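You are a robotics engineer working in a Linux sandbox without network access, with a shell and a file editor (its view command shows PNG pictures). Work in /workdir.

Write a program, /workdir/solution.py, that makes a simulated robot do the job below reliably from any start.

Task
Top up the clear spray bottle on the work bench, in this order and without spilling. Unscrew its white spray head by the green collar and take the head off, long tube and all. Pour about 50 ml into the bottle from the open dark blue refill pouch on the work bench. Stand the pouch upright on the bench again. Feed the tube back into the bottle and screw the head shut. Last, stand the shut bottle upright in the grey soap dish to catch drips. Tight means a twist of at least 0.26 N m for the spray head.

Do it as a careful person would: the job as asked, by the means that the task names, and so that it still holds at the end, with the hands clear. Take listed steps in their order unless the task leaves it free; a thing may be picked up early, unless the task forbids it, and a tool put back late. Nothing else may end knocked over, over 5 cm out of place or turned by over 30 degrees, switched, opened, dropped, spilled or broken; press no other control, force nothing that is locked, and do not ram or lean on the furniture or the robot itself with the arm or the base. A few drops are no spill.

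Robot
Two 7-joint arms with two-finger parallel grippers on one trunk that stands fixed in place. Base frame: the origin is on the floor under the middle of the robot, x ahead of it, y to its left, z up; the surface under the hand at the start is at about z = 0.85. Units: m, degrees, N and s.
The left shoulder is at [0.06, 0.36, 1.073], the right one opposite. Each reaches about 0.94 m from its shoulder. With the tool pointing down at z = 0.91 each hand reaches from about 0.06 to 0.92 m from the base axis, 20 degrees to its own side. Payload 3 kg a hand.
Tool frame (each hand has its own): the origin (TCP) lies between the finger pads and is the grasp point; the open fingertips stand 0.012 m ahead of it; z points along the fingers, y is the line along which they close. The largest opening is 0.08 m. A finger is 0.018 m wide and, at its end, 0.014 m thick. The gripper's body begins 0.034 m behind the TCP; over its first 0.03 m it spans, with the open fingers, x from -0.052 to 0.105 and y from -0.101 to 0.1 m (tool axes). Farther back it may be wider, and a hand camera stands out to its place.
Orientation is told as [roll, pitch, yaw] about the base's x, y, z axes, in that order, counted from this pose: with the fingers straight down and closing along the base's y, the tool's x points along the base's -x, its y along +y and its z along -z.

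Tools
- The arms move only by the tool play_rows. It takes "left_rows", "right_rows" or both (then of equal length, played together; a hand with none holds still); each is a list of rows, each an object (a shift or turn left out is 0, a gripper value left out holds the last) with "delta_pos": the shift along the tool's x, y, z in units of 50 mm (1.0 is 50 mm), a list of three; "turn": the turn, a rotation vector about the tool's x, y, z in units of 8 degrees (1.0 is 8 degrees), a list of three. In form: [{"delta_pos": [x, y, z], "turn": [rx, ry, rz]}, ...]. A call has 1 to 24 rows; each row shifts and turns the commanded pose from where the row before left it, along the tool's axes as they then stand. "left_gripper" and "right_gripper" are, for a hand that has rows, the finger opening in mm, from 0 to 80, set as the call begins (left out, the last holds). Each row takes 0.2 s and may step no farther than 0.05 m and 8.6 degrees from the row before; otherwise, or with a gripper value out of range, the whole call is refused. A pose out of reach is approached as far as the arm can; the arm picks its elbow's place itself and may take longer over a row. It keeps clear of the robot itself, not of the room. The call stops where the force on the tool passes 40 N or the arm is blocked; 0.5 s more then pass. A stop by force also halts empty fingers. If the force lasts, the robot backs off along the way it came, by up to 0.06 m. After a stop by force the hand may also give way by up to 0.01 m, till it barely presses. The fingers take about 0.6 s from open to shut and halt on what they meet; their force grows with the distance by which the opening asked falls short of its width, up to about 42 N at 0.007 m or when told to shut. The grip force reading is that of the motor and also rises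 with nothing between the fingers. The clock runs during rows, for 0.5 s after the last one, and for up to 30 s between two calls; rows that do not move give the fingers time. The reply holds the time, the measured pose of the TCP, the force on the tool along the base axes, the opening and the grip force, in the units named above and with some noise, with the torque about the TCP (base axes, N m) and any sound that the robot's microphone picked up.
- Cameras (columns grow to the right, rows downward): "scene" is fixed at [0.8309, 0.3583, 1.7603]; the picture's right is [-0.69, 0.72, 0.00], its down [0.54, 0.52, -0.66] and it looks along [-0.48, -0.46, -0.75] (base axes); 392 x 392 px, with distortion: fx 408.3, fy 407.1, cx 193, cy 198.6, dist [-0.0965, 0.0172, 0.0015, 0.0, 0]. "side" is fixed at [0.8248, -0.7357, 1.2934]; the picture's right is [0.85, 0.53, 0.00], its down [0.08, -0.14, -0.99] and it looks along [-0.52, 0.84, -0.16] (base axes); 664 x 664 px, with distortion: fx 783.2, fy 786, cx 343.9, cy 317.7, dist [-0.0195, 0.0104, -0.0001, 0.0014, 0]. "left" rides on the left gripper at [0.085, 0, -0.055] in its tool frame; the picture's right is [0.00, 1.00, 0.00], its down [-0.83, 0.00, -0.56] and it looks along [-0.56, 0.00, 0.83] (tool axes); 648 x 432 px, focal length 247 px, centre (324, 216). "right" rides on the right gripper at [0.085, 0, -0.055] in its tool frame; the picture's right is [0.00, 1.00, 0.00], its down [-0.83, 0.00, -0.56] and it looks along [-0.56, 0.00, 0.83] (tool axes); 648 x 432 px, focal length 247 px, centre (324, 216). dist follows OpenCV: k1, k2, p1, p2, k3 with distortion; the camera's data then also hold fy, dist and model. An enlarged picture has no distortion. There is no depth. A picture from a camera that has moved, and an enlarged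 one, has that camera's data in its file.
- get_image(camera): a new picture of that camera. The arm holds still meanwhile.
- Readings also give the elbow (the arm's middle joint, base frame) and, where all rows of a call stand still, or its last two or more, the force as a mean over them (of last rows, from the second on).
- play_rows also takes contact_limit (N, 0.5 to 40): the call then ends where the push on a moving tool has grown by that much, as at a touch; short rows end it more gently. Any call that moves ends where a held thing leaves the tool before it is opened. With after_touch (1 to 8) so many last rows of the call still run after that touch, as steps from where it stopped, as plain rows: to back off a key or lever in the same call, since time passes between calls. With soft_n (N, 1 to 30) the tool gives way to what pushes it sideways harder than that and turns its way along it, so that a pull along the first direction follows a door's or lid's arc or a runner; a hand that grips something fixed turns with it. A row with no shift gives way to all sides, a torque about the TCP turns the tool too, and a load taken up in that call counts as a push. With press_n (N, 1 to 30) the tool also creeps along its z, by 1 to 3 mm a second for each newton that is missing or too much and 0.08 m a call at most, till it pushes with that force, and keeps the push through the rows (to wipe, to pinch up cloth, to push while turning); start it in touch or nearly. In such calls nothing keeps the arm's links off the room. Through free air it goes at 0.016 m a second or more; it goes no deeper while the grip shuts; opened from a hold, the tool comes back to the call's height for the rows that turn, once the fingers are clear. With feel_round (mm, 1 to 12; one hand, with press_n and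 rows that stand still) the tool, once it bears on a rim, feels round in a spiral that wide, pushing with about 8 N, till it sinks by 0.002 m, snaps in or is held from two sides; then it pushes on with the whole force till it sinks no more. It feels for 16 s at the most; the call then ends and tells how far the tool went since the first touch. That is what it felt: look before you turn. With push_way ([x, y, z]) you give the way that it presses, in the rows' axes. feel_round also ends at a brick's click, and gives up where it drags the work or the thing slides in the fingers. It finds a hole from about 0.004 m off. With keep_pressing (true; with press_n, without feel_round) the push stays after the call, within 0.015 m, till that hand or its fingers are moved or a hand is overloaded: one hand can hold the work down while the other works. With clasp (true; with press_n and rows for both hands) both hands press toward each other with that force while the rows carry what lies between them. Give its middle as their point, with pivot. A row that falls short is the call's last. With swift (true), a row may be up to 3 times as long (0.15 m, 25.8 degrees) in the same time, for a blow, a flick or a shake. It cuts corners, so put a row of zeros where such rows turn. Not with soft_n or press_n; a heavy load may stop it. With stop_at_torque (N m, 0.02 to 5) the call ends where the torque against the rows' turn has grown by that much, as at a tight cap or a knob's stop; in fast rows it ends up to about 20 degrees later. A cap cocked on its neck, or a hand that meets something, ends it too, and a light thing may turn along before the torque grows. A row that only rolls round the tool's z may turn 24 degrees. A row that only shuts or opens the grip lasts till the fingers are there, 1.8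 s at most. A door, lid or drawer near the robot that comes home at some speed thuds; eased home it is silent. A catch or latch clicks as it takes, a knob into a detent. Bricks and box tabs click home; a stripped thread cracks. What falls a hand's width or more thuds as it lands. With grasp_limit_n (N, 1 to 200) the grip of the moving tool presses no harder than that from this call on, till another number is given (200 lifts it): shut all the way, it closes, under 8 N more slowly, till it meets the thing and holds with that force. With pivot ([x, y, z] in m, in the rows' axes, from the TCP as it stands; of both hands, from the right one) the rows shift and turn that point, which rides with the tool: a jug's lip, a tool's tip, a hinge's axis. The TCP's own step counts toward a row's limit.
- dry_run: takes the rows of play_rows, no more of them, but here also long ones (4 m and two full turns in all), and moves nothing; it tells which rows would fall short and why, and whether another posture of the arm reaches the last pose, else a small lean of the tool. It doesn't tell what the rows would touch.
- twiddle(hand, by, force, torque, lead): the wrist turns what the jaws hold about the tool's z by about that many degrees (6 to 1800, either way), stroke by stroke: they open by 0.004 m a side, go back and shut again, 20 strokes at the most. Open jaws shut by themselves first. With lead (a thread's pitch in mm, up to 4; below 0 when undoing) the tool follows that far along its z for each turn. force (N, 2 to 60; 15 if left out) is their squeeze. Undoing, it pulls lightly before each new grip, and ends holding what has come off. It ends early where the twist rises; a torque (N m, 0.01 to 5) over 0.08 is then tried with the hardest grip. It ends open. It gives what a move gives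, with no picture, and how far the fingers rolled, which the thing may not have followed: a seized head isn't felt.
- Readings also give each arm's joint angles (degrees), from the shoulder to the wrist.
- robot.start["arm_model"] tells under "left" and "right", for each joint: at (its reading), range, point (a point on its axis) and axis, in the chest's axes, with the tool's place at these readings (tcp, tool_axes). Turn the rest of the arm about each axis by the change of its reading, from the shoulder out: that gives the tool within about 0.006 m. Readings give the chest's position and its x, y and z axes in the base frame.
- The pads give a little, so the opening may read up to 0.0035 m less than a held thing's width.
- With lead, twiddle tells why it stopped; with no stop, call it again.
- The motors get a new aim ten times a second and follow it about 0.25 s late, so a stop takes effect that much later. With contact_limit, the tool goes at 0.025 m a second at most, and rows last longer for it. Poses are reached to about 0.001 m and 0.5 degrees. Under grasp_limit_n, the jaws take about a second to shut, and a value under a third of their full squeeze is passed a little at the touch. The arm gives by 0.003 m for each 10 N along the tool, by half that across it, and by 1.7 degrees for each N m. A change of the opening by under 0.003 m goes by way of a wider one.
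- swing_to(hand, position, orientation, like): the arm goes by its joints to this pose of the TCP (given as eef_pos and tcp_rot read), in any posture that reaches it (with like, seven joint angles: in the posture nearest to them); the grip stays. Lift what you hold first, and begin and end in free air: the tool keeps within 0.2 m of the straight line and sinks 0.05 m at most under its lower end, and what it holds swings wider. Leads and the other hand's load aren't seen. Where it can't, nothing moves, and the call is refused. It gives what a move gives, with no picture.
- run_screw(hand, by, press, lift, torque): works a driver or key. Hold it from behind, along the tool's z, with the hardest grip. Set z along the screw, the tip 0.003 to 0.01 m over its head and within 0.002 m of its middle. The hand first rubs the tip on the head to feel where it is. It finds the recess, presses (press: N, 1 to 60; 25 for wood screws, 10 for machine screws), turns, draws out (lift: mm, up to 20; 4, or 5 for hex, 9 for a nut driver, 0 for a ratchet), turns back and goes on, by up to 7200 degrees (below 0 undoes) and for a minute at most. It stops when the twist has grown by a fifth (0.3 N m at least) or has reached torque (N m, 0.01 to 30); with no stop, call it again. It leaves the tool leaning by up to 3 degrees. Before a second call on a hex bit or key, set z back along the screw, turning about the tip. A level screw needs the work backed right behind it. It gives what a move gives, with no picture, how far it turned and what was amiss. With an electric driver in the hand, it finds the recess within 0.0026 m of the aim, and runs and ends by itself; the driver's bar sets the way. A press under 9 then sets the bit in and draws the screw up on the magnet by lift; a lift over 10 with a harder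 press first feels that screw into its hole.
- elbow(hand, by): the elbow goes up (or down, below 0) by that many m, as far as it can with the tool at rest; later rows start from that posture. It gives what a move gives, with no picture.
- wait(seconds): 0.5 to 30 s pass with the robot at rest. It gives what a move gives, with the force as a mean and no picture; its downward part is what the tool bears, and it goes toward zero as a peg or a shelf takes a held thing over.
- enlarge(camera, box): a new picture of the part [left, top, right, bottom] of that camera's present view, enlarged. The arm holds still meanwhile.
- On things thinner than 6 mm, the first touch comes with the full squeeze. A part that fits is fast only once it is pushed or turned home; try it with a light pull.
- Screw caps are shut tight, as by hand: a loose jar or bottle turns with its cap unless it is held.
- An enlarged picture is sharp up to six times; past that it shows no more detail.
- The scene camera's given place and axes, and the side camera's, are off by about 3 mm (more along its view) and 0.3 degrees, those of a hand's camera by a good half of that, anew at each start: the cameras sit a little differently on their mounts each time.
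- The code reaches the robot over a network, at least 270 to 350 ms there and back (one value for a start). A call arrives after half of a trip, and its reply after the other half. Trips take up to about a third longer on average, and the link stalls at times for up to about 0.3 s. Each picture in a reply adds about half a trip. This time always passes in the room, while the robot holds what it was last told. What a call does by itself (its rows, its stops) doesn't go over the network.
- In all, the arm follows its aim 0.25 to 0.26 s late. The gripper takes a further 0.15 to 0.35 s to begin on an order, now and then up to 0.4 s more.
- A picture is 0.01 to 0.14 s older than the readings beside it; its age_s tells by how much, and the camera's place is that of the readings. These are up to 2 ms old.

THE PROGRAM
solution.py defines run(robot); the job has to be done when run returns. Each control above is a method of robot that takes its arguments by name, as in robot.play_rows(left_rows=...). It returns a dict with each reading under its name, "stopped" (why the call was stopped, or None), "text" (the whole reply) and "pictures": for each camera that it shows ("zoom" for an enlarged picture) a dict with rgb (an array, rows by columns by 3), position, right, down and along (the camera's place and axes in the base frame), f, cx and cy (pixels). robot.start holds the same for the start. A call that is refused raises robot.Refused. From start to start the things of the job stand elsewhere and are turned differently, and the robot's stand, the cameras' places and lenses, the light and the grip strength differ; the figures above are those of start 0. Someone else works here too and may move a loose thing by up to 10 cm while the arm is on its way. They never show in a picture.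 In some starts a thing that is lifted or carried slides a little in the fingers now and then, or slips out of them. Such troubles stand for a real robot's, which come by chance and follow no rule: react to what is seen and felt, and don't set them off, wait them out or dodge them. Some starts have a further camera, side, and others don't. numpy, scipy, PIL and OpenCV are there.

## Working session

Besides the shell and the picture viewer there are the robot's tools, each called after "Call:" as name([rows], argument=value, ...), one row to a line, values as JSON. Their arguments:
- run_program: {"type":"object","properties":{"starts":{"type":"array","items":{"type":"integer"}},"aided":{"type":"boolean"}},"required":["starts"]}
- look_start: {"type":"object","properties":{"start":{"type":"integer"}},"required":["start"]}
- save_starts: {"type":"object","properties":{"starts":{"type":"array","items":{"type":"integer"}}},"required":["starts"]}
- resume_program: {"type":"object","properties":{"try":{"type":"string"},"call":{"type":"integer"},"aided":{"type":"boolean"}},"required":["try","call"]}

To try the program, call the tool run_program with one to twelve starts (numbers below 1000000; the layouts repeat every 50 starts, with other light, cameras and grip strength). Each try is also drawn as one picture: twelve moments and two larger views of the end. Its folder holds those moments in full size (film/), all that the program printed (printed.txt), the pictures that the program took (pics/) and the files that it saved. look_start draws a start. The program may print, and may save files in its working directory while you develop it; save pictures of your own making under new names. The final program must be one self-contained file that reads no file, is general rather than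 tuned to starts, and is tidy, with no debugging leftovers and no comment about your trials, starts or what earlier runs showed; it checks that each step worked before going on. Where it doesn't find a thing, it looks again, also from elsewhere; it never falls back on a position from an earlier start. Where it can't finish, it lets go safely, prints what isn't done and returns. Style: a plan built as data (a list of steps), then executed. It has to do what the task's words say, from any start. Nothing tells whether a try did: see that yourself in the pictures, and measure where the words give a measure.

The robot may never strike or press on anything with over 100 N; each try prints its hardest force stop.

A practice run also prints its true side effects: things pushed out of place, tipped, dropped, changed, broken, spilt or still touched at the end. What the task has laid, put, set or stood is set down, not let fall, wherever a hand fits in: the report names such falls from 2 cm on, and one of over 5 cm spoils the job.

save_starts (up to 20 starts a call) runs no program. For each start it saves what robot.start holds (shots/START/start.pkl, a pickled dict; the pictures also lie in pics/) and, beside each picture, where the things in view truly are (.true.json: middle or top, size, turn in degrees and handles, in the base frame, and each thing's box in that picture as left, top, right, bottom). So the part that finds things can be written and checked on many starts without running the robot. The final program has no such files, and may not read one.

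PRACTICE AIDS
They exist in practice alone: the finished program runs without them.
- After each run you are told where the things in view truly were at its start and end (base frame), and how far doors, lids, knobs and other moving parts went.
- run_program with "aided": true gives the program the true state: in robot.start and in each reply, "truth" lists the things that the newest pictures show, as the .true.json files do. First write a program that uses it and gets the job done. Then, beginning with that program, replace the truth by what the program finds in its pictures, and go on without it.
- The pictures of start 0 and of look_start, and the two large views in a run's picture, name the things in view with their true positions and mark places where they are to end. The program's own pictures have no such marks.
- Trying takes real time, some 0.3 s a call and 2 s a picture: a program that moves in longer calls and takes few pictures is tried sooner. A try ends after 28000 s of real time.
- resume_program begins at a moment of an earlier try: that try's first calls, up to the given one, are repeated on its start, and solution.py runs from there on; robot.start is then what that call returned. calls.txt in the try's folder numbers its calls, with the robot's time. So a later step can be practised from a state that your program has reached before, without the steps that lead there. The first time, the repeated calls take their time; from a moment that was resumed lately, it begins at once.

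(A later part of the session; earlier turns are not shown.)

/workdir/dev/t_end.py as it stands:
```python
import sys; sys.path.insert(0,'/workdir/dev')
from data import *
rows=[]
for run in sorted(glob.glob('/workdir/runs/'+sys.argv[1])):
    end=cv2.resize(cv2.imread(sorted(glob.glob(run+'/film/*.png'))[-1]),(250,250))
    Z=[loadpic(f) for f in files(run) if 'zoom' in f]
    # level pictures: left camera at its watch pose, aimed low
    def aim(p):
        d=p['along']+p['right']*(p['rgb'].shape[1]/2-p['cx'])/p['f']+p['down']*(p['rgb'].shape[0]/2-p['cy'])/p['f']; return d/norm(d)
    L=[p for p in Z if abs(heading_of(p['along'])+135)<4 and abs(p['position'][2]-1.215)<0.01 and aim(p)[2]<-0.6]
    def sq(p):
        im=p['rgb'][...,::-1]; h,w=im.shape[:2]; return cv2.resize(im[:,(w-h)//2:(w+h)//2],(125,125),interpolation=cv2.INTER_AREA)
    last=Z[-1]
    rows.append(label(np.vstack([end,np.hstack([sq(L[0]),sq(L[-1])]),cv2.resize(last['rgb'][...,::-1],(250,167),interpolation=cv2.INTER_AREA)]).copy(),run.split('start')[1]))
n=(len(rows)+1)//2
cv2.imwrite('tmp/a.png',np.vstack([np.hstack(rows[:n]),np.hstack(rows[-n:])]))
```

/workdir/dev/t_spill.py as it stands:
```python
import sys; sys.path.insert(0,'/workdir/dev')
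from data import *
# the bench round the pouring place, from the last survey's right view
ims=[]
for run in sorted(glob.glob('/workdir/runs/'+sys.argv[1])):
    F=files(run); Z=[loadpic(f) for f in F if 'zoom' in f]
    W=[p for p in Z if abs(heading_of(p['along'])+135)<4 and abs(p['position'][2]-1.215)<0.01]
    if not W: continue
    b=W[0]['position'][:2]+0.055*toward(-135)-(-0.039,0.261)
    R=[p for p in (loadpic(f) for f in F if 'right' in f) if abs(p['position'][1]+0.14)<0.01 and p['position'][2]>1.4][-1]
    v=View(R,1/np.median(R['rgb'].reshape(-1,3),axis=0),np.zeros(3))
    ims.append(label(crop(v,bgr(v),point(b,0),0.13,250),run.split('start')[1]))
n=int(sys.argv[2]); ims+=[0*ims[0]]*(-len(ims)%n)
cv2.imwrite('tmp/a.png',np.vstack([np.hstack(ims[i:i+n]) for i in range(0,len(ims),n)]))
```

View /workdir/tmp/a.png

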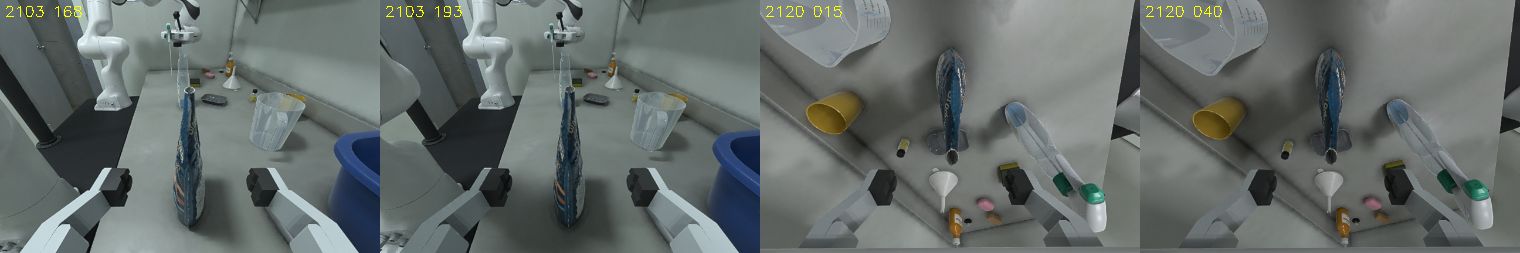

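Call:
run_program(starts=[2204,2208,2211,2215,2219,2222,2226,2230,2234,2238,2246,2248])

```text
start 2204: the program ran to its end; ended at 808 s after 394 calls; force stops 0; side effects: none; picture: runs/055_start2204/film.png
truly, at the start (base frame, m): spray bottle middle [0.43, 0.063, 0.969], turned -90.0 degrees; open refill pouch middle [0.283, -0.067, 0.975], turned 148.0 degrees; bench top top [0.585, -0.02, 0.85], turned -90.0 degrees; soap dish middle [0.621, -0.029, 0.862], turned -99.0 degrees; spray head middle [0.43, 0.062, 0.999], turned -90.0 degrees; spray nozzle middle [0.43, 0.015, 1.12], turned to 90.0 degrees (shut 0.0, open 90.0); trigger middle [0.43, 0.029, 1.088], turned to -0.0 degrees (shut 0.0, open 19.0)
truly, at the end (base frame, m): spray bottle middle [0.62, -0.029, 0.978], turned -97.0 degrees; open refill pouch middle [0.401, -0.418, 0.975], turned 81.0 degrees; bench top top [0.585, -0.02, 0.85], turned -90.0 degrees; soap dish middle [0.621, -0.029, 0.862], turned -99.0 degrees
truly, parts that move: spray nozzle turns from 0 (shut) to 90 (open) degrees: 90 at the start, 90 to 90 on the way, 90 at the end; trigger turns from 0 (shut) to 19 (open) degrees: -0 at the start, -0 to -0 on the way, -0 at the end; middle bench drawer slides from 0 (shut) to 340 (open) mm: 0 at the start, 0 to 0 on the way, 0 at the end; right bench drawer slides from 0 (shut) to 340 (open) mm: 0 at the start, 0 to 0 on the way, 0 at the end
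Done: poured about 52 ml.

start 2208: the program ran to its end; ended at 723 s after 370 calls; force stops 0; side effects: none; picture: runs/055_start2208/film.png
truly, at the start (base frame, m): spray bottle middle [0.482, 0.1, 0.969], turned -90.0 degrees; open refill pouch middle [0.481, -0.248, 0.975], turned 60.0 degrees; bench top top [0.685, -0.02, 0.85], turned -90.0 degrees; soap dish middle [0.633, 0.219, 0.862], turned -146.0 degrees; spray nozzle middle [0.482, 0.052, 1.12], turned to 90.0 degrees (shut 0.0, open 90.0); trigger middle [0.482, 0.067, 1.088], turned to -0.0 degrees (shut 0.0, open 19.0); spray head middle [0.482, 0.1, 0.999], turned -90.0 degrees
truly, at the end (base frame, m): spray bottle middle [0.635, 0.22, 0.978], turned -134.0 degrees; open refill pouch middle [0.411, -0.421, 0.975], turned 80.0 degrees; bench top top [0.685, -0.02, 0.85], turned -90.0 degrees; soap dish middle [0.633, 0.219, 0.862], turned -146.0 degrees; spray nozzle middle [0.597, 0.191, 1.129], turned to 90.0 degrees (shut 0.0, open 90.0); spray head middle [0.634, 0.22, 1.009], turned -142.0 degrees; trigger middle [0.609, 0.2, 1.098], turned to -0.0 degrees (shut 0.0, open 19.0)
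truly, parts that move: spray nozzle turns from 0 (shut) to 90 (open) degrees: 90 at the start, 90 to 90 on the way, 90 at the end; trigger turns from 0 (shut) to 19 (open) degrees: -0 at the start, -0 to -0 on the way, -0 at the end; middle bench drawer slides from 0 (shut) to 340 (open) mm: 0 at the start, 0 to 0 on the way, 0 at the end; right bench drawer slides from 0 (shut) to 340 (open) mm: 0 at the start, 0 to 0 on the way, 0 at the end; soap dispenser pump slides from 0 (shut) to 13 (open) mm: -0 at the start, -0 to -0 on the way, -0 at the end
Done: poured about 50 ml.

start 2211: the program ran to its end; ended at 862 s after 444 calls; force stops 0; side effects: none; picture: runs/055_start2211/film.png
truly, at the start (base frame, m): spray bottle middle [0.48, 0.073, 0.969], turned -90.0 degrees; open refill pouch middle [0.441, -0.079, 0.975], turned -149.0 degrees; bench top top [0.635, 0.03, 0.85], turned -90.0 degrees; soap dish middle [0.478, 0.276, 0.862], turned -3.0 degrees; spray nozzle middle [0.48, 0.025, 1.12], turned to 90.0 degrees (shut 0.0, open 90.0); spray head middle [0.48, 0.073, 0.999], turned -90.0 degrees; trigger middle [0.48, 0.04, 1.088], turned to -0.0 degrees (shut 0.0, open 19.0); soda crystals tub middle [0.92, 0.38, 1.405], turned -89.0 degrees; junior shampoo bottle middle [0.92, 0.22, 1.439], turned -80.0 degrees; lid middle [0.92, 0.38, 1.466], turned -89.0 degrees; junior shampoo bottle flip lid middle [0.92, 0.22, 1.542], turned to -0.0 degrees (shut 0.0, open 150.0)
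truly, at the end (base frame, m): spray bottle middle [0.479, 0.273, 0.978], turned -5.0 degrees; open refill pouch middle [0.4, -0.418, 0.975], turned 81.0 degrees; bench top top [0.635, 0.03, 0.85], turned -90.0 degrees; soap dish middle [0.478, 0.276, 0.862], turned -3.0 degrees; spray head middle [0.479, 0.273, 1.009], turned -4.0 degrees; spray nozzle middle [0.527, 0.269, 1.129], turned to 90.0 degrees (shut 0.0, open 90.0); trigger middle [0.512, 0.27, 1.098], turned to -0.0 degrees (shut 0.0, open 19.0)
truly, parts that move: spray nozzle turns from 0 (shut) to 90 (open) degrees: 90 at the start, 90 to 90 on the way, 90 at the end; trigger turns from 0 (shut) to 19 (open) degrees: -0 at the start, -0 to -0 on the way, -0 at the end; junior shampoo bottle flip lid turns from 0 (shut) to 150 (open) degrees: -0 at the start, -0 to -0 on the way, -0 at the end; middle bench drawer slides from 0 (shut) to 340 (open) mm: 0 at the start, 0 to 0 on the way, 0 at the end; right bench drawer slides from 0 (shut) to 340 (open) mm: 0 at the start, 0 to 0 on the way, 0 at the end; left bench drawer slides from 0 (shut) to 340 (open) mm: 0 at the start, 0 to 0 on the way, 0 at the end
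Setback: the bottle has slid in the fingers.
Done: poured about 52 ml.

start 2215: the program ran to its end; ended at 767 s after 375 calls; force stops 0; side effects: none; picture: runs/055_start2215/film.png
truly, at the start (base frame, m): spray bottle middle [0.48, 0.139, 0.969], turned -90.0 degrees; open refill pouch middle [0.508, -0.179, 0.975], turned -46.0 degrees; bench top top [0.635, -0.02, 0.85], turned -90.0 degrees; soap dish middle [0.655, 0.105, 0.862], turned -13.0 degrees; spray head middle [0.48, 0.139, 0.999], turned -90.0 degrees; spray nozzle middle [0.48, 0.091, 1.12], turned to 90.0 degrees (shut 0.0, open 90.0); trigger middle [0.48, 0.106, 1.088], turned to -0.0 degrees (shut 0.0, open 19.0); soda crystals tub middle [0.92, 0.33, 1.405], turned -89.0 degrees; junior shampoo bottle middle [0.92, 0.17, 1.439], turned -80.0 degrees; fabric softener middle [0.92, 0.5, 1.473], turned -98.0 degrees
truly, at the end (base frame, m): spray bottle middle [0.656, 0.101, 0.978], turned -9.0 degrees; open refill pouch middle [0.4, -0.417, 0.975], turned 80.0 degrees; bench top top [0.635, -0.02, 0.85], turned -90.0 degrees; soap dish middle [0.655, 0.105, 0.862], turned -13.0 degrees
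truly, parts that move: spray nozzle turns from 0 (shut) to 90 (open) degrees: 90 at the start, 90 to 90 on the way, 90 at the end; trigger turns from 0 (shut) to 19 (open) degrees: -0 at the start, -0 to -0 on the way, -0 at the end; middle bench drawer slides from 0 (shut) to 340 (open) mm: 0 at the start, 0 to 0 on the way, 0 at the end; right bench drawer slides from 0 (shut) to 340 (open) mm: 0 at the start, 0 to 0 on the way, 0 at the end
Done: poured about 52 ml.

start 2219: the program ran to its end; ended at 785 s after 385 calls; force stops 0; side effects: none; picture: runs/055_start2219/film.png
truly, at the start (base frame, m): spray bottle middle [0.48, 0.159, 0.969], turned -90.0 degrees; open refill pouch middle [0.515, -0.19, 0.975], turned 39.0 degrees; bench top top [0.635, -0.02, 0.85], turned -90.0 degrees; soap dish middle [0.72, 0.158, 0.862], turned 79.0 degrees; spray head middle [0.48, 0.158, 0.999], turned -90.0 degrees; spray nozzle middle [0.48, 0.111, 1.12], turned to 90.0 degrees (shut 0.0, open 90.0); trigger middle [0.48, 0.125, 1.088], turned to -0.0 degrees (shut 0.0, open 19.0); soda crystals tub middle [0.92, 0.33, 1.405], turned -89.0 degrees; lid middle [0.92, 0.33, 1.466], turned -89.0 degrees; junior shampoo bottle middle [0.92, 0.17, 1.439], turned -80.0 degrees; fabric softener middle [0.92, 0.5, 1.473], turned -98.0 degrees
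truly, at the end (base frame, m): spray bottle middle [0.719, 0.16, 0.978], turned -90.0 degrees; open refill pouch middle [0.399, -0.42, 0.975], turned 80.0 degrees; bench top top [0.635, -0.02, 0.85], turned -90.0 degrees; soap dish middle [0.72, 0.158, 0.862], turned 79.0 degrees
truly, parts that move: spray nozzle turns from 0 (shut) to 90 (open) degrees: 90 at the start, 90 to 90 on the way, 90 at the end; trigger turns from 0 (shut) to 19 (open) degrees: -0 at the start, -0 to -0 on the way, -0 at the end; middle bench drawer slides from 0 (shut) to 340 (open) mm: 0 at the start, 0 to 0 on the way, 0 at the end; right bench drawer slides from 0 (shut) to 340 (open) mm: 0 at the start, 0 to 0 on the way, 0 at the end; left bench drawer slides from 0 (shut) to 340 (open) mm: 0 at the start, 0 to 0 on the way, 0 at the end; soap dispenser pump slides from 0 (shut) to 13 (open) mm: -0 at the start, -0 to -0 on the way, -0 at the end; junior shampoo bottle flip lid turns from 0 (shut) to 150 (open) degrees: -0 at the start, -0 to -0 on the way, -0 at the end
Done: poured about 50 ml.

start 2222: the program ran to its end; ended at 798 s after 395 calls; force stops 0; side effects: none; picture: runs/055_start2222/film.png
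truly, at the start (base frame, m): spray bottle middle [0.491, 0.05, 0.969], turned -90.0 degrees; open refill pouch middle [0.368, -0.102, 0.975], turned -58.0 degrees; bench top top [0.585, -0.07, 0.85], turned -90.0 degrees; soap dish middle [0.651, -0.033, 0.862], turned -19.0 degrees; spray head middle [0.491, 0.05, 0.999], turned -90.0 degrees; spray nozzle middle [0.491, 0.002, 1.12], turned to 90.0 degrees (shut 0.0, open 90.0); trigger middle [0.491, 0.017, 1.088], turned to -0.0 degrees (shut 0.0, open 19.0); junior shampoo bottle middle [0.87, 0.12, 1.439], turned -80.0 degrees; soda crystals tub middle [0.87, 0.28, 1.405], turned -89.0 degrees; lid middle [0.87, 0.28, 1.466], turned -89.0 degrees; shower gel bottle middle [0.87, 0.01, 1.43], turned -98.0 degrees; junior shampoo bottle flip lid middle [0.87, 0.12, 1.542], turned to -0.0 degrees (shut 0.0, open 150.0)
truly, at the end (base frame, m): spray bottle middle [0.651, -0.033, 0.978], turned -14.0 degrees; open refill pouch middle [0.402, -0.418, 0.975], turned 81.0 degrees; bench top top [0.585, -0.07, 0.85], turned -90.0 degrees; soap dish middle [0.651, -0.033, 0.862], turned -19.0 degrees
truly, parts that move: spray nozzle turns from 0 (shut) to 90 (open) degrees: 90 at the start, 90 to 90 on the way, 90 at the end; trigger turns from 0 (shut) to 19 (open) degrees: -0 at the start, -0 to -0 on the way, -0 at the end; junior shampoo bottle flip lid turns from 0 (shut) to 150 (open) degrees: -0 at the start, -0 to -0 on the way, -0 at the end; middle bench drawer slides from 0 (shut) to 340 (open) mm: 0 at the start, 0 to 0 on the way, 0 at the end; right bench drawer slides from 0 (shut) to 340 (open) mm: 0 at the start, 0 to 0 on the way, 0 at the end; left bench drawer slides from 0 (shut) to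 340 (open) mm: 0 at the start, 0 to 0 on the way, 0 at the end; shower gel bottle flip lid turns from 0 (shut) to 150 (open) degrees: -0 at the start, -0 to -0 on the way, -0 at the end
Done: poured about 52 ml.

start 2226: the program ran to its end; ended at 763 s after 396 calls; force stops 0; side effects: none; picture: runs/055_start2226/film.png
truly, at the start (base frame, m): spray bottle middle [0.48, 0.098, 0.969], turned -90.0 degrees; open refill pouch middle [0.376, -0.353, 0.975], turned -174.0 degrees; bench top top [0.635, 0.03, 0.85], turned -90.0 degrees; soap dish middle [0.514, 0.239, 0.862], turned -142.0 degrees; spray nozzle middle [0.48, 0.05, 1.12], turned to 90.0 degrees (shut 0.0, open 90.0); spray head middle [0.48, 0.097, 0.999], turned -90.0 degrees; trigger middle [0.48, 0.064, 1.088], turned to -0.0 degrees (shut 0.0, open 19.0)
truly, at the end (base frame, m): spray bottle middle [0.516, 0.236, 0.978], turned -130.0 degrees; open refill pouch middle [0.402, -0.416, 0.975], turned 79.0 degrees; bench top top [0.635, 0.03, 0.85], turned -90.0 degrees; soap dish middle [0.514, 0.239, 0.862], turned -142.0 degrees; spray nozzle middle [0.481, 0.203, 1.129], turned to 90.0 degrees (shut 0.0, open 90.0); spray head middle [0.516, 0.235, 1.009], turned -137.0 degrees; trigger middle [0.492, 0.213, 1.098], turned to -0.0 degrees (shut 0.0, open 19.0)
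truly, parts that move: spray nozzle turns from 0 (shut) to 90 (open) degrees: 90 at the start, 90 to 90 on the way, 90 at the end; trigger turns from 0 (shut) to 19 (open) degrees: -0 at the start, -0 to -0 on the way, -0 at the end; right bench drawer slides from 0 (shut) to 340 (open) mm: 0 at the start, 0 to 0 on the way, 0 at the end; middle bench drawer slides from 0 (shut) to 340 (open) mm: 0 at the start, 0 to 0 on the way, 0 at the end
Done: poured about 50 ml.

start 2230: the program ran to its end; ended at 768 s after 388 calls; force stops 0; side effects: none; picture: runs/055_start2230/film.png
truly, at the start (base frame, m): spray bottle middle [0.436, 0.05, 0.969], turned -90.0 degrees; open refill pouch middle [0.417, -0.322, 0.975], turned 80.0 degrees; bench top top [0.635, -0.07, 0.85], turned -90.0 degrees; soap dish middle [0.662, 0.011, 0.862], turned 171.0 degrees; spray head middle [0.436, 0.049, 0.999], turned -90.0 degrees; spray nozzle middle [0.436, 0.002, 1.12], turned to 90.0 degrees (shut 0.0, open 90.0); trigger middle [0.436, 0.016, 1.088], turned to -0.0 degrees (shut 0.0, open 19.0); clay mask jar middle [0.92, -0.24, 1.367], turned -80.0 degrees; lid middle [0.92, -0.24, 1.39], turned -80.0 degrees; measuring jug middle [0.647, -0.32, 0.922], turned -120.0 degrees
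truly, at the end (base frame, m): spray bottle middle [0.661, 0.008, 0.978], turned -5.0 degrees; open refill pouch middle [0.398, -0.417, 0.975], turned 79.0 degrees; bench top top [0.635, -0.07, 0.85], turned -90.0 degrees; soap dish middle [0.662, 0.011, 0.862], turned 171.0 degrees
truly, parts that move: spray nozzle turns from 0 (shut) to 90 (open) degrees: 90 at the start, 90 to 90 on the way, 90 at the end; trigger turns from 0 (shut) to 19 (open) degrees: -0 at the start, -0 to -0 on the way, -0 at the end; right bench drawer slides from 0 (shut) to 340 (open) mm: 0 at the start, 0 to 0 on the way, 0 at the end; middle bench drawer slides from 0 (shut) to 340 (open) mm: 0 at the start, 0 to 0 on the way, 0 at the end
Done: poured about 52 ml.

start 2234: the program ran to its end; ended at 822 s after 440 calls; force stops 0; side effects: none; picture: runs/055_start2234/film.png
truly, at the start (base frame, m): spray bottle middle [0.43, 0.159, 0.969], turned -90.0 degrees; open refill pouch middle [0.465, -0.258, 0.975], turned 2.0 degrees; bench top top [0.585, -0.02, 0.85], turned -90.0 degrees; soap dish middle [0.641, 0.149, 0.862], turned -177.0 degrees; spray head middle [0.43, 0.159, 0.999], turned -90.0 degrees; spray nozzle middle [0.43, 0.111, 1.12], turned to 90.0 degrees (shut 0.0, open 90.0); trigger middle [0.43, 0.126, 1.088], turned to -0.0 degrees (shut 0.0, open 19.0)
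truly, at the end (base frame, m): spray bottle middle [0.642, 0.148, 0.978], turned 1.0 degrees; open refill pouch middle [0.388, -0.417, 0.975], turned 81.0 degrees; bench top top [0.585, -0.02, 0.85], turned -90.0 degrees; soap dish middle [0.641, 0.149, 0.862], turned -177.0 degrees
truly, parts that move: spray nozzle turns from 0 (shut) to 90 (open) degrees: 90 at the start, 90 to 90 on the way, 90 at the end; trigger turns from 0 (shut) to 19 (open) degrees: -0 at the start, -0 to -0 on the way, -0 at the end; middle bench drawer slides from 0 (shut) to 340 (open) mm: 0 at the start, 0 to 0 on the way, 0 at the end; right bench drawer slides from 0 (shut) to 340 (open) mm: 0 at the start, 0 to 0 on the way, 0 at the end; soap dispenser pump slides from 0 (shut) to 13 (open) mm: -0 at the start, -0 to -0 on the way, -0 at the end
Done: poured about 51 ml.

start 2238: the program ran to its end; ended at 768 s after 385 calls; force stops 0; side effects: none; picture: runs/055_start2238/film.png
truly, at the start (base frame, m): spray bottle middle [0.43, 0.148, 0.969], turned -90.0 degrees; open refill pouch middle [0.488, -0.044, 0.975], turned 167.0 degrees; bench top top [0.585, -0.02, 0.85], turned -90.0 degrees; soap dish middle [0.554, 0.169, 0.862], turned 3.0 degrees; spray head middle [0.43, 0.148, 0.999], turned -90.0 degrees; spray nozzle middle [0.43, 0.1, 1.12], turned to 90.0 degrees (shut 0.0, open 90.0); trigger middle [0.43, 0.115, 1.088], turned to -0.0 degrees (shut 0.0, open 19.0)
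truly, at the end (base frame, m): spray bottle middle [0.556, 0.17, 0.978], turned 6.0 degrees; open refill pouch middle [0.392, -0.418, 0.975], turned 80.0 degrees; bench top top [0.585, -0.02, 0.85], turned -90.0 degrees; soap dish middle [0.554, 0.169, 0.862], turned 3.0 degrees; spray head middle [0.556, 0.17, 1.009], turned 0.0 degrees; spray nozzle middle [0.604, 0.169, 1.129], turned to 90.0 degrees (shut 0.0, open 90.0); trigger middle [0.589, 0.169, 1.098], turned to -0.0 degrees (shut 0.0, open 19.0)
truly, parts that move: spray nozzle turns from 0 (shut) to 90 (open) degrees: 90 at the start, 90 to 90 on the way, 90 at the end; trigger turns from 0 (shut) to 19 (open) degrees: -0 at the start, -0 to -0 on the way, -0 at the end; middle bench drawer slides from 0 (shut) to 340 (open) mm: 0 at the start, 0 to 0 on the way, 0 at the end; right bench drawer slides from 0 (shut) to 340 (open) mm: 0 at the start, 0 to 0 on the way, 0 at the end
Done: poured about 51 ml.

start 2246: the program ran to its end; ended at 738 s after 379 calls; force stops 0; side effects: none; picture: runs/055_start2246/film.png
truly, at the start (base frame, m): spray bottle middle [0.43, 0.152, 0.969], turned -90.0 degrees; open refill pouch middle [0.32, -0.141, 0.975], turned 167.0 degrees; bench top top [0.585, -0.02, 0.85], turned -90.0 degrees; soap dish middle [0.535, 0.019, 0.862], turned -107.0 degrees; spray head middle [0.43, 0.151, 0.999], turned -90.0 degrees; spray nozzle middle [0.43, 0.104, 1.12], turned to 90.0 degrees (shut 0.0, open 90.0); trigger middle [0.43, 0.118, 1.088], turned to -0.0 degrees (shut 0.0, open 19.0); measuring jug middle [0.64, -0.218, 0.922], turned -120.0 degrees
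truly, at the end (base frame, m): spray bottle middle [0.535, 0.017, 0.978], turned -92.0 degrees; open refill pouch middle [0.37, -0.445, 0.975], turned 81.0 degrees; bench top top [0.585, -0.02, 0.85], turned -90.0 degrees; soap dish middle [0.535, 0.019, 0.862], turned -107.0 degrees
truly, parts that move: spray nozzle turns from 0 (shut) to 90 (open) degrees: 90 at the start, 90 to 90 on the way, 90 at the end; trigger turns from 0 (shut) to 19 (open) degrees: -0 at the start, -0 to -0 on the way, -0 at the end; middle bench drawer slides from 0 (shut) to 340 (open) mm: 0 at the start, 0 to 0 on the way, 0 at the end; right bench drawer slides from 0 (shut) to 340 (open) mm: 0 at the start, 0 to 0 on the way, 0 at the end
Done: poured about 49 ml.

start 2248: the program ran to its end; ended at 724 s after 369 calls; force stops 0; side effects: none; picture: runs/055_start2248/film.png
truly, at the start (base frame, m): spray bottle middle [0.43, 0.039, 0.969], turned -90.0 degrees; open refill pouch middle [0.485, -0.363, 0.975], turned -99.0 degrees; bench top top [0.585, -0.02, 0.85], turned -90.0 degrees; soap dish middle [0.572, 0.114, 0.862], turned -153.0 degrees; spray head middle [0.43, 0.039, 0.999], turned -90.0 degrees; spray nozzle middle [0.43, -0.009, 1.12], turned to 90.0 degrees (shut 0.0, open 90.0); trigger middle [0.43, 0.006, 1.088], turned to -0.0 degrees (shut 0.0, open 19.0); lid middle [0.87, -0.19, 1.39], turned -80.0 degrees; clay mask jar middle [0.87, -0.19, 1.367], turned -80.0 degrees
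truly, at the end (base frame, m): spray bottle middle [0.574, 0.112, 0.978], turned 4.0 degrees; open refill pouch middle [0.401, -0.418, 0.975], turned 80.0 degrees; bench top top [0.585, -0.02, 0.85], turned -90.0 degrees; soap dish middle [0.572, 0.114, 0.862], turned -153.0 degrees
truly, parts that move: spray nozzle turns from 0 (shut) to 90 (open) degrees: 90 at the start, 90 to 90 on the way, 90 at the end; trigger turns from 0 (shut) to 19 (open) degrees: -0 at the start, -0 to -0 on the way, -0 at the end; right bench drawer slides from 0 (shut) to 340 (open) mm: 0 at the start, 0 to 0 on the way, 0 at the end; middle bench drawer slides from 0 (shut) to 340 (open) mm: 0 at the start, 0 to 0 on the way, 0 at the end
Done: poured about 51 ml.
```

```bash
cd /workdir; python3 dev/t_spill.py '055*' 12; cp tmp/a.png tmp/b.png; python3 dev/t_end.py '055*'; python3 - <<'P'
import cv2,numpy as np
a=cv2.imread('/workdir/tmp/a.png'); b=cv2.imread('/workdir/tmp/b.png')
cv2.imwrite('/workdir/tmp/a.png',np.vstack([a,np.hstack([b[:,i*250:i*250+125][np.r_[0:18,70:200]] for i in range(12)])]))
P
cmp solution.py dev/final_053.py && echo same; for d in runs/05[345]_*; do echo -n "${d: -4}:$(ls $d/pics | grep -c zoom.png) "; done; echo; ls runs/055_start2234/pics | grep png | sed 's/.png//; s/_zoom/z/; s/_left/L/; s/_right/R/' | tr '\n' ' '
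```

```text
same
2000:40 2005:42 2009:40 2014:42 2018:44 2023:40 2027:42 2031:40 2035:40 2039:40 2043:40 2047:40 2101:40 2103:42 2106:40 2110:42 2112:46 2117:42 2120:40 2125:40 2129:40 2132:40 2136:40 2140:40 2204:40 2208:40 2211:43 2215:40 2219:40 2222:48 2226:40 2230:40 2234:48 2238:40 2246:40 2248:40 
000L 000R 000_scene 000_side 002L 004R 007L 010R 015R 032R 037L 041z 059z 065z 071z 090z 096z 109z 130z 135z 147z 164z 166z 168R 170R 175z 176z 181z 182z 184z 185z 190z 191z 192z 196z 197z 198z 202z 203z 204z 209z 227R 231z 233z 237z 239z 242z 244z 247z 249z 253z 255z 271z 273z 322z 340z 346z 359z 377z 382z 418L 420R 422L 424R 428L 455z 459L 476L 478R 489z 
```

View /workdir/tmp/a.png

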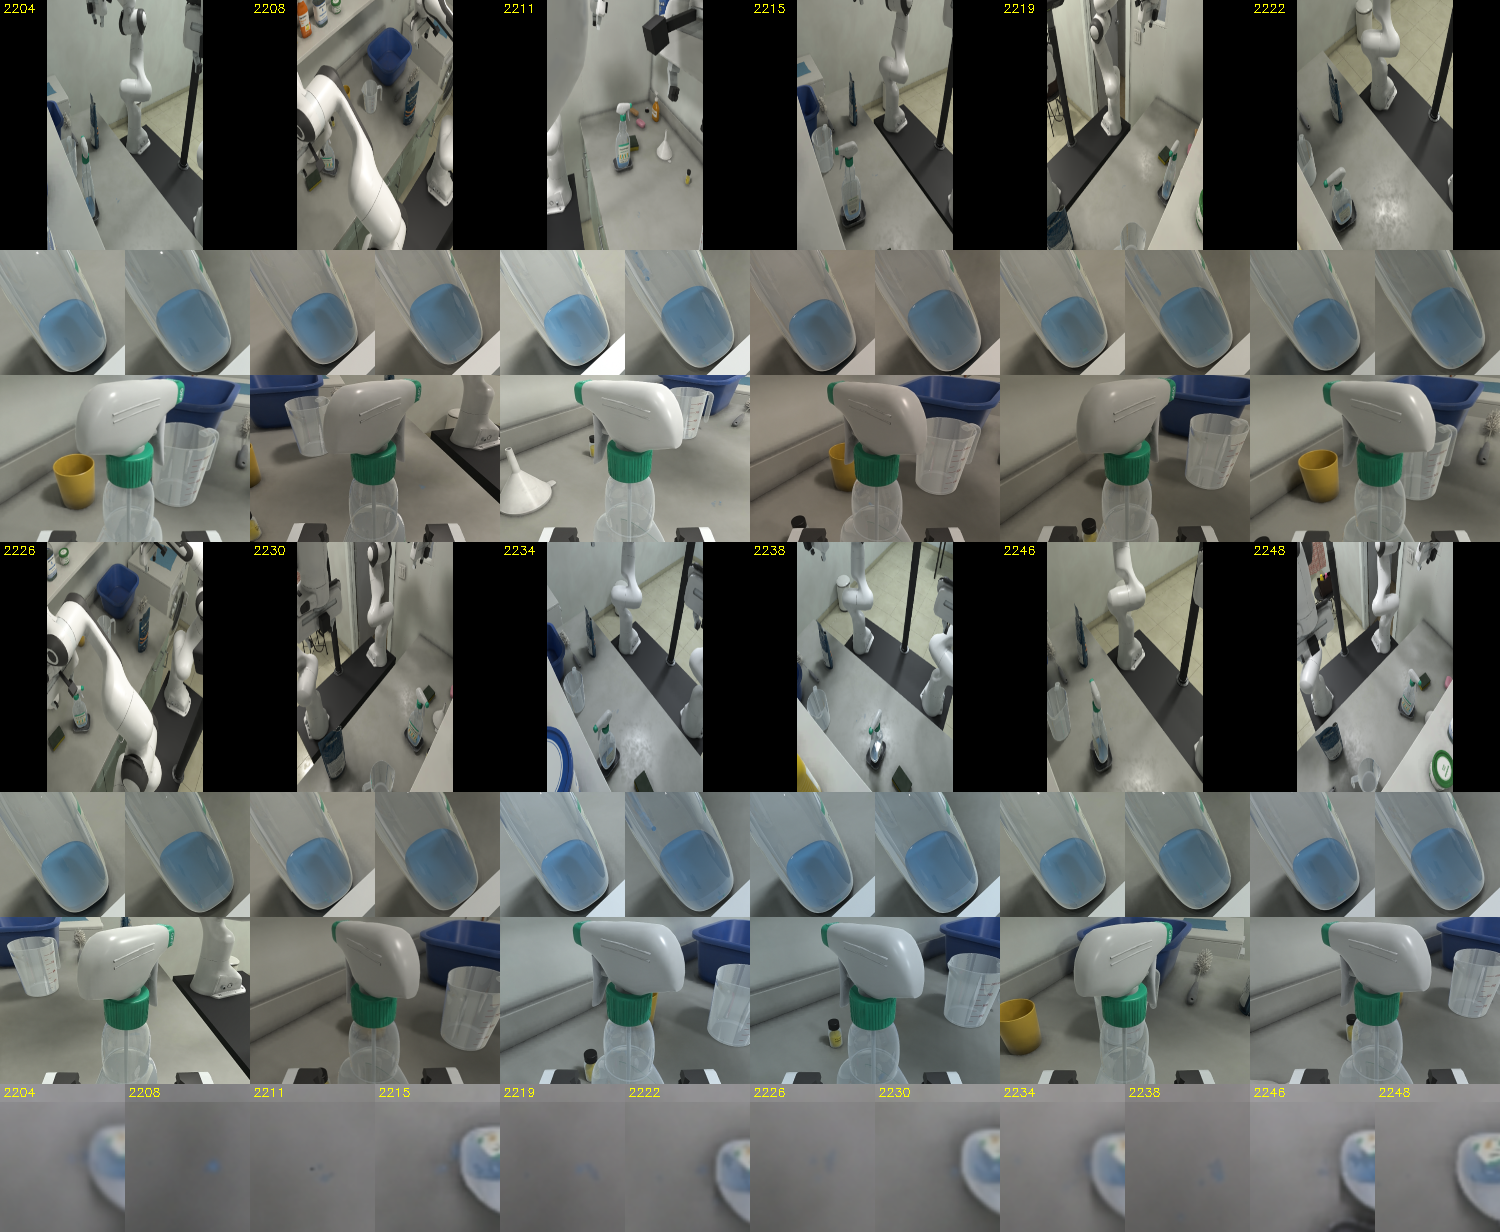

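```bash
cd /workdir; for d in 053_start2018 054_start2112 055_start2222; do ls runs/$d/pics | grep png | sed 's/.png//; s/_zoom/z/; s/_left/L/; s/_right/R/' | tail -n +22 | tr '\n' ' '; echo; done; python3 - <<'P'
import cv2,glob,numpy as np
ims=[]
for d in ('055_start2230','053_start2018','054_start2112','055_start2222','055_start2234'):
    F=sorted(glob.glob(f'runs/{d}/pics/*.png'))
    k=[i for i,f in enumerate(F) if 'right' in f and 'zoom' in F[i-1] and i+4<len(F) and all('zoom' in g for g in F[i+1:i+5]) and i>25][-1]
    im=cv2.imread(F[k])[0:220,230:410]
    ims.append(cv2.putText(cv2.resize(im,(288,352)),d[-4:],(4,16),0,0.5,(0,255,255)))
cv2.imwrite('tmp/a.png',np.hstack(ims))
P
```

```text
147z 153z 164z 181z 183z 185R 188R 192z 193z 198z 199z 201z 202z 206z 207z 208z 213z 214z 215z 219z 220z 221z 226z 243R 248z 250z 253z 255z 260z 262z 281z 299z 305z 319z 337z 342z 372L 374R 376L 378R 382L 410z 414L 431L 433R 444z 
162z 165z 167R 169R 174z 175z 180z 181z 183z 184z 188z 189z 190z 195z 196z 197z 201z 202z 203z 207z 225R 230z 232z 235z 237z 241z 243z 246z 248z 265z 267z 285z 303z 310z 323z 343z 348z 377L 380R 382L 384R 387L 411z 416L 427L 429R 439z 
159z 162z 164R 166R 171z 172z 177z 178z 180z 181z 185z 186z 187z 192z 193z 194z 198z 199z 200z 204z 222R 227z 229z 232z 234z 237z 240z 243z 245z 248z 250z 268z 270z 288z 306z 313z 326z 344z 349z 375L 377R 379L 382R 385L 410z 414L 429L 431R 441z 
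```

View /workdir/tmp/a.png

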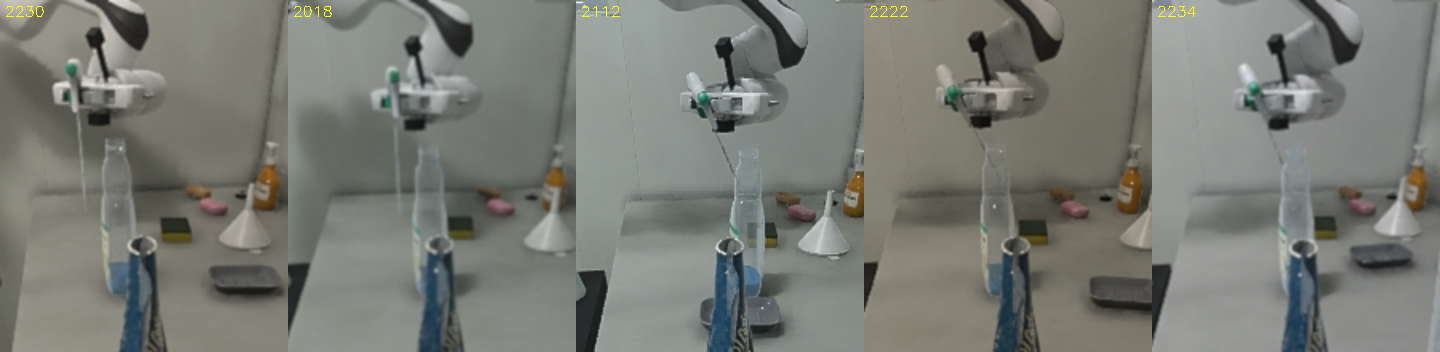

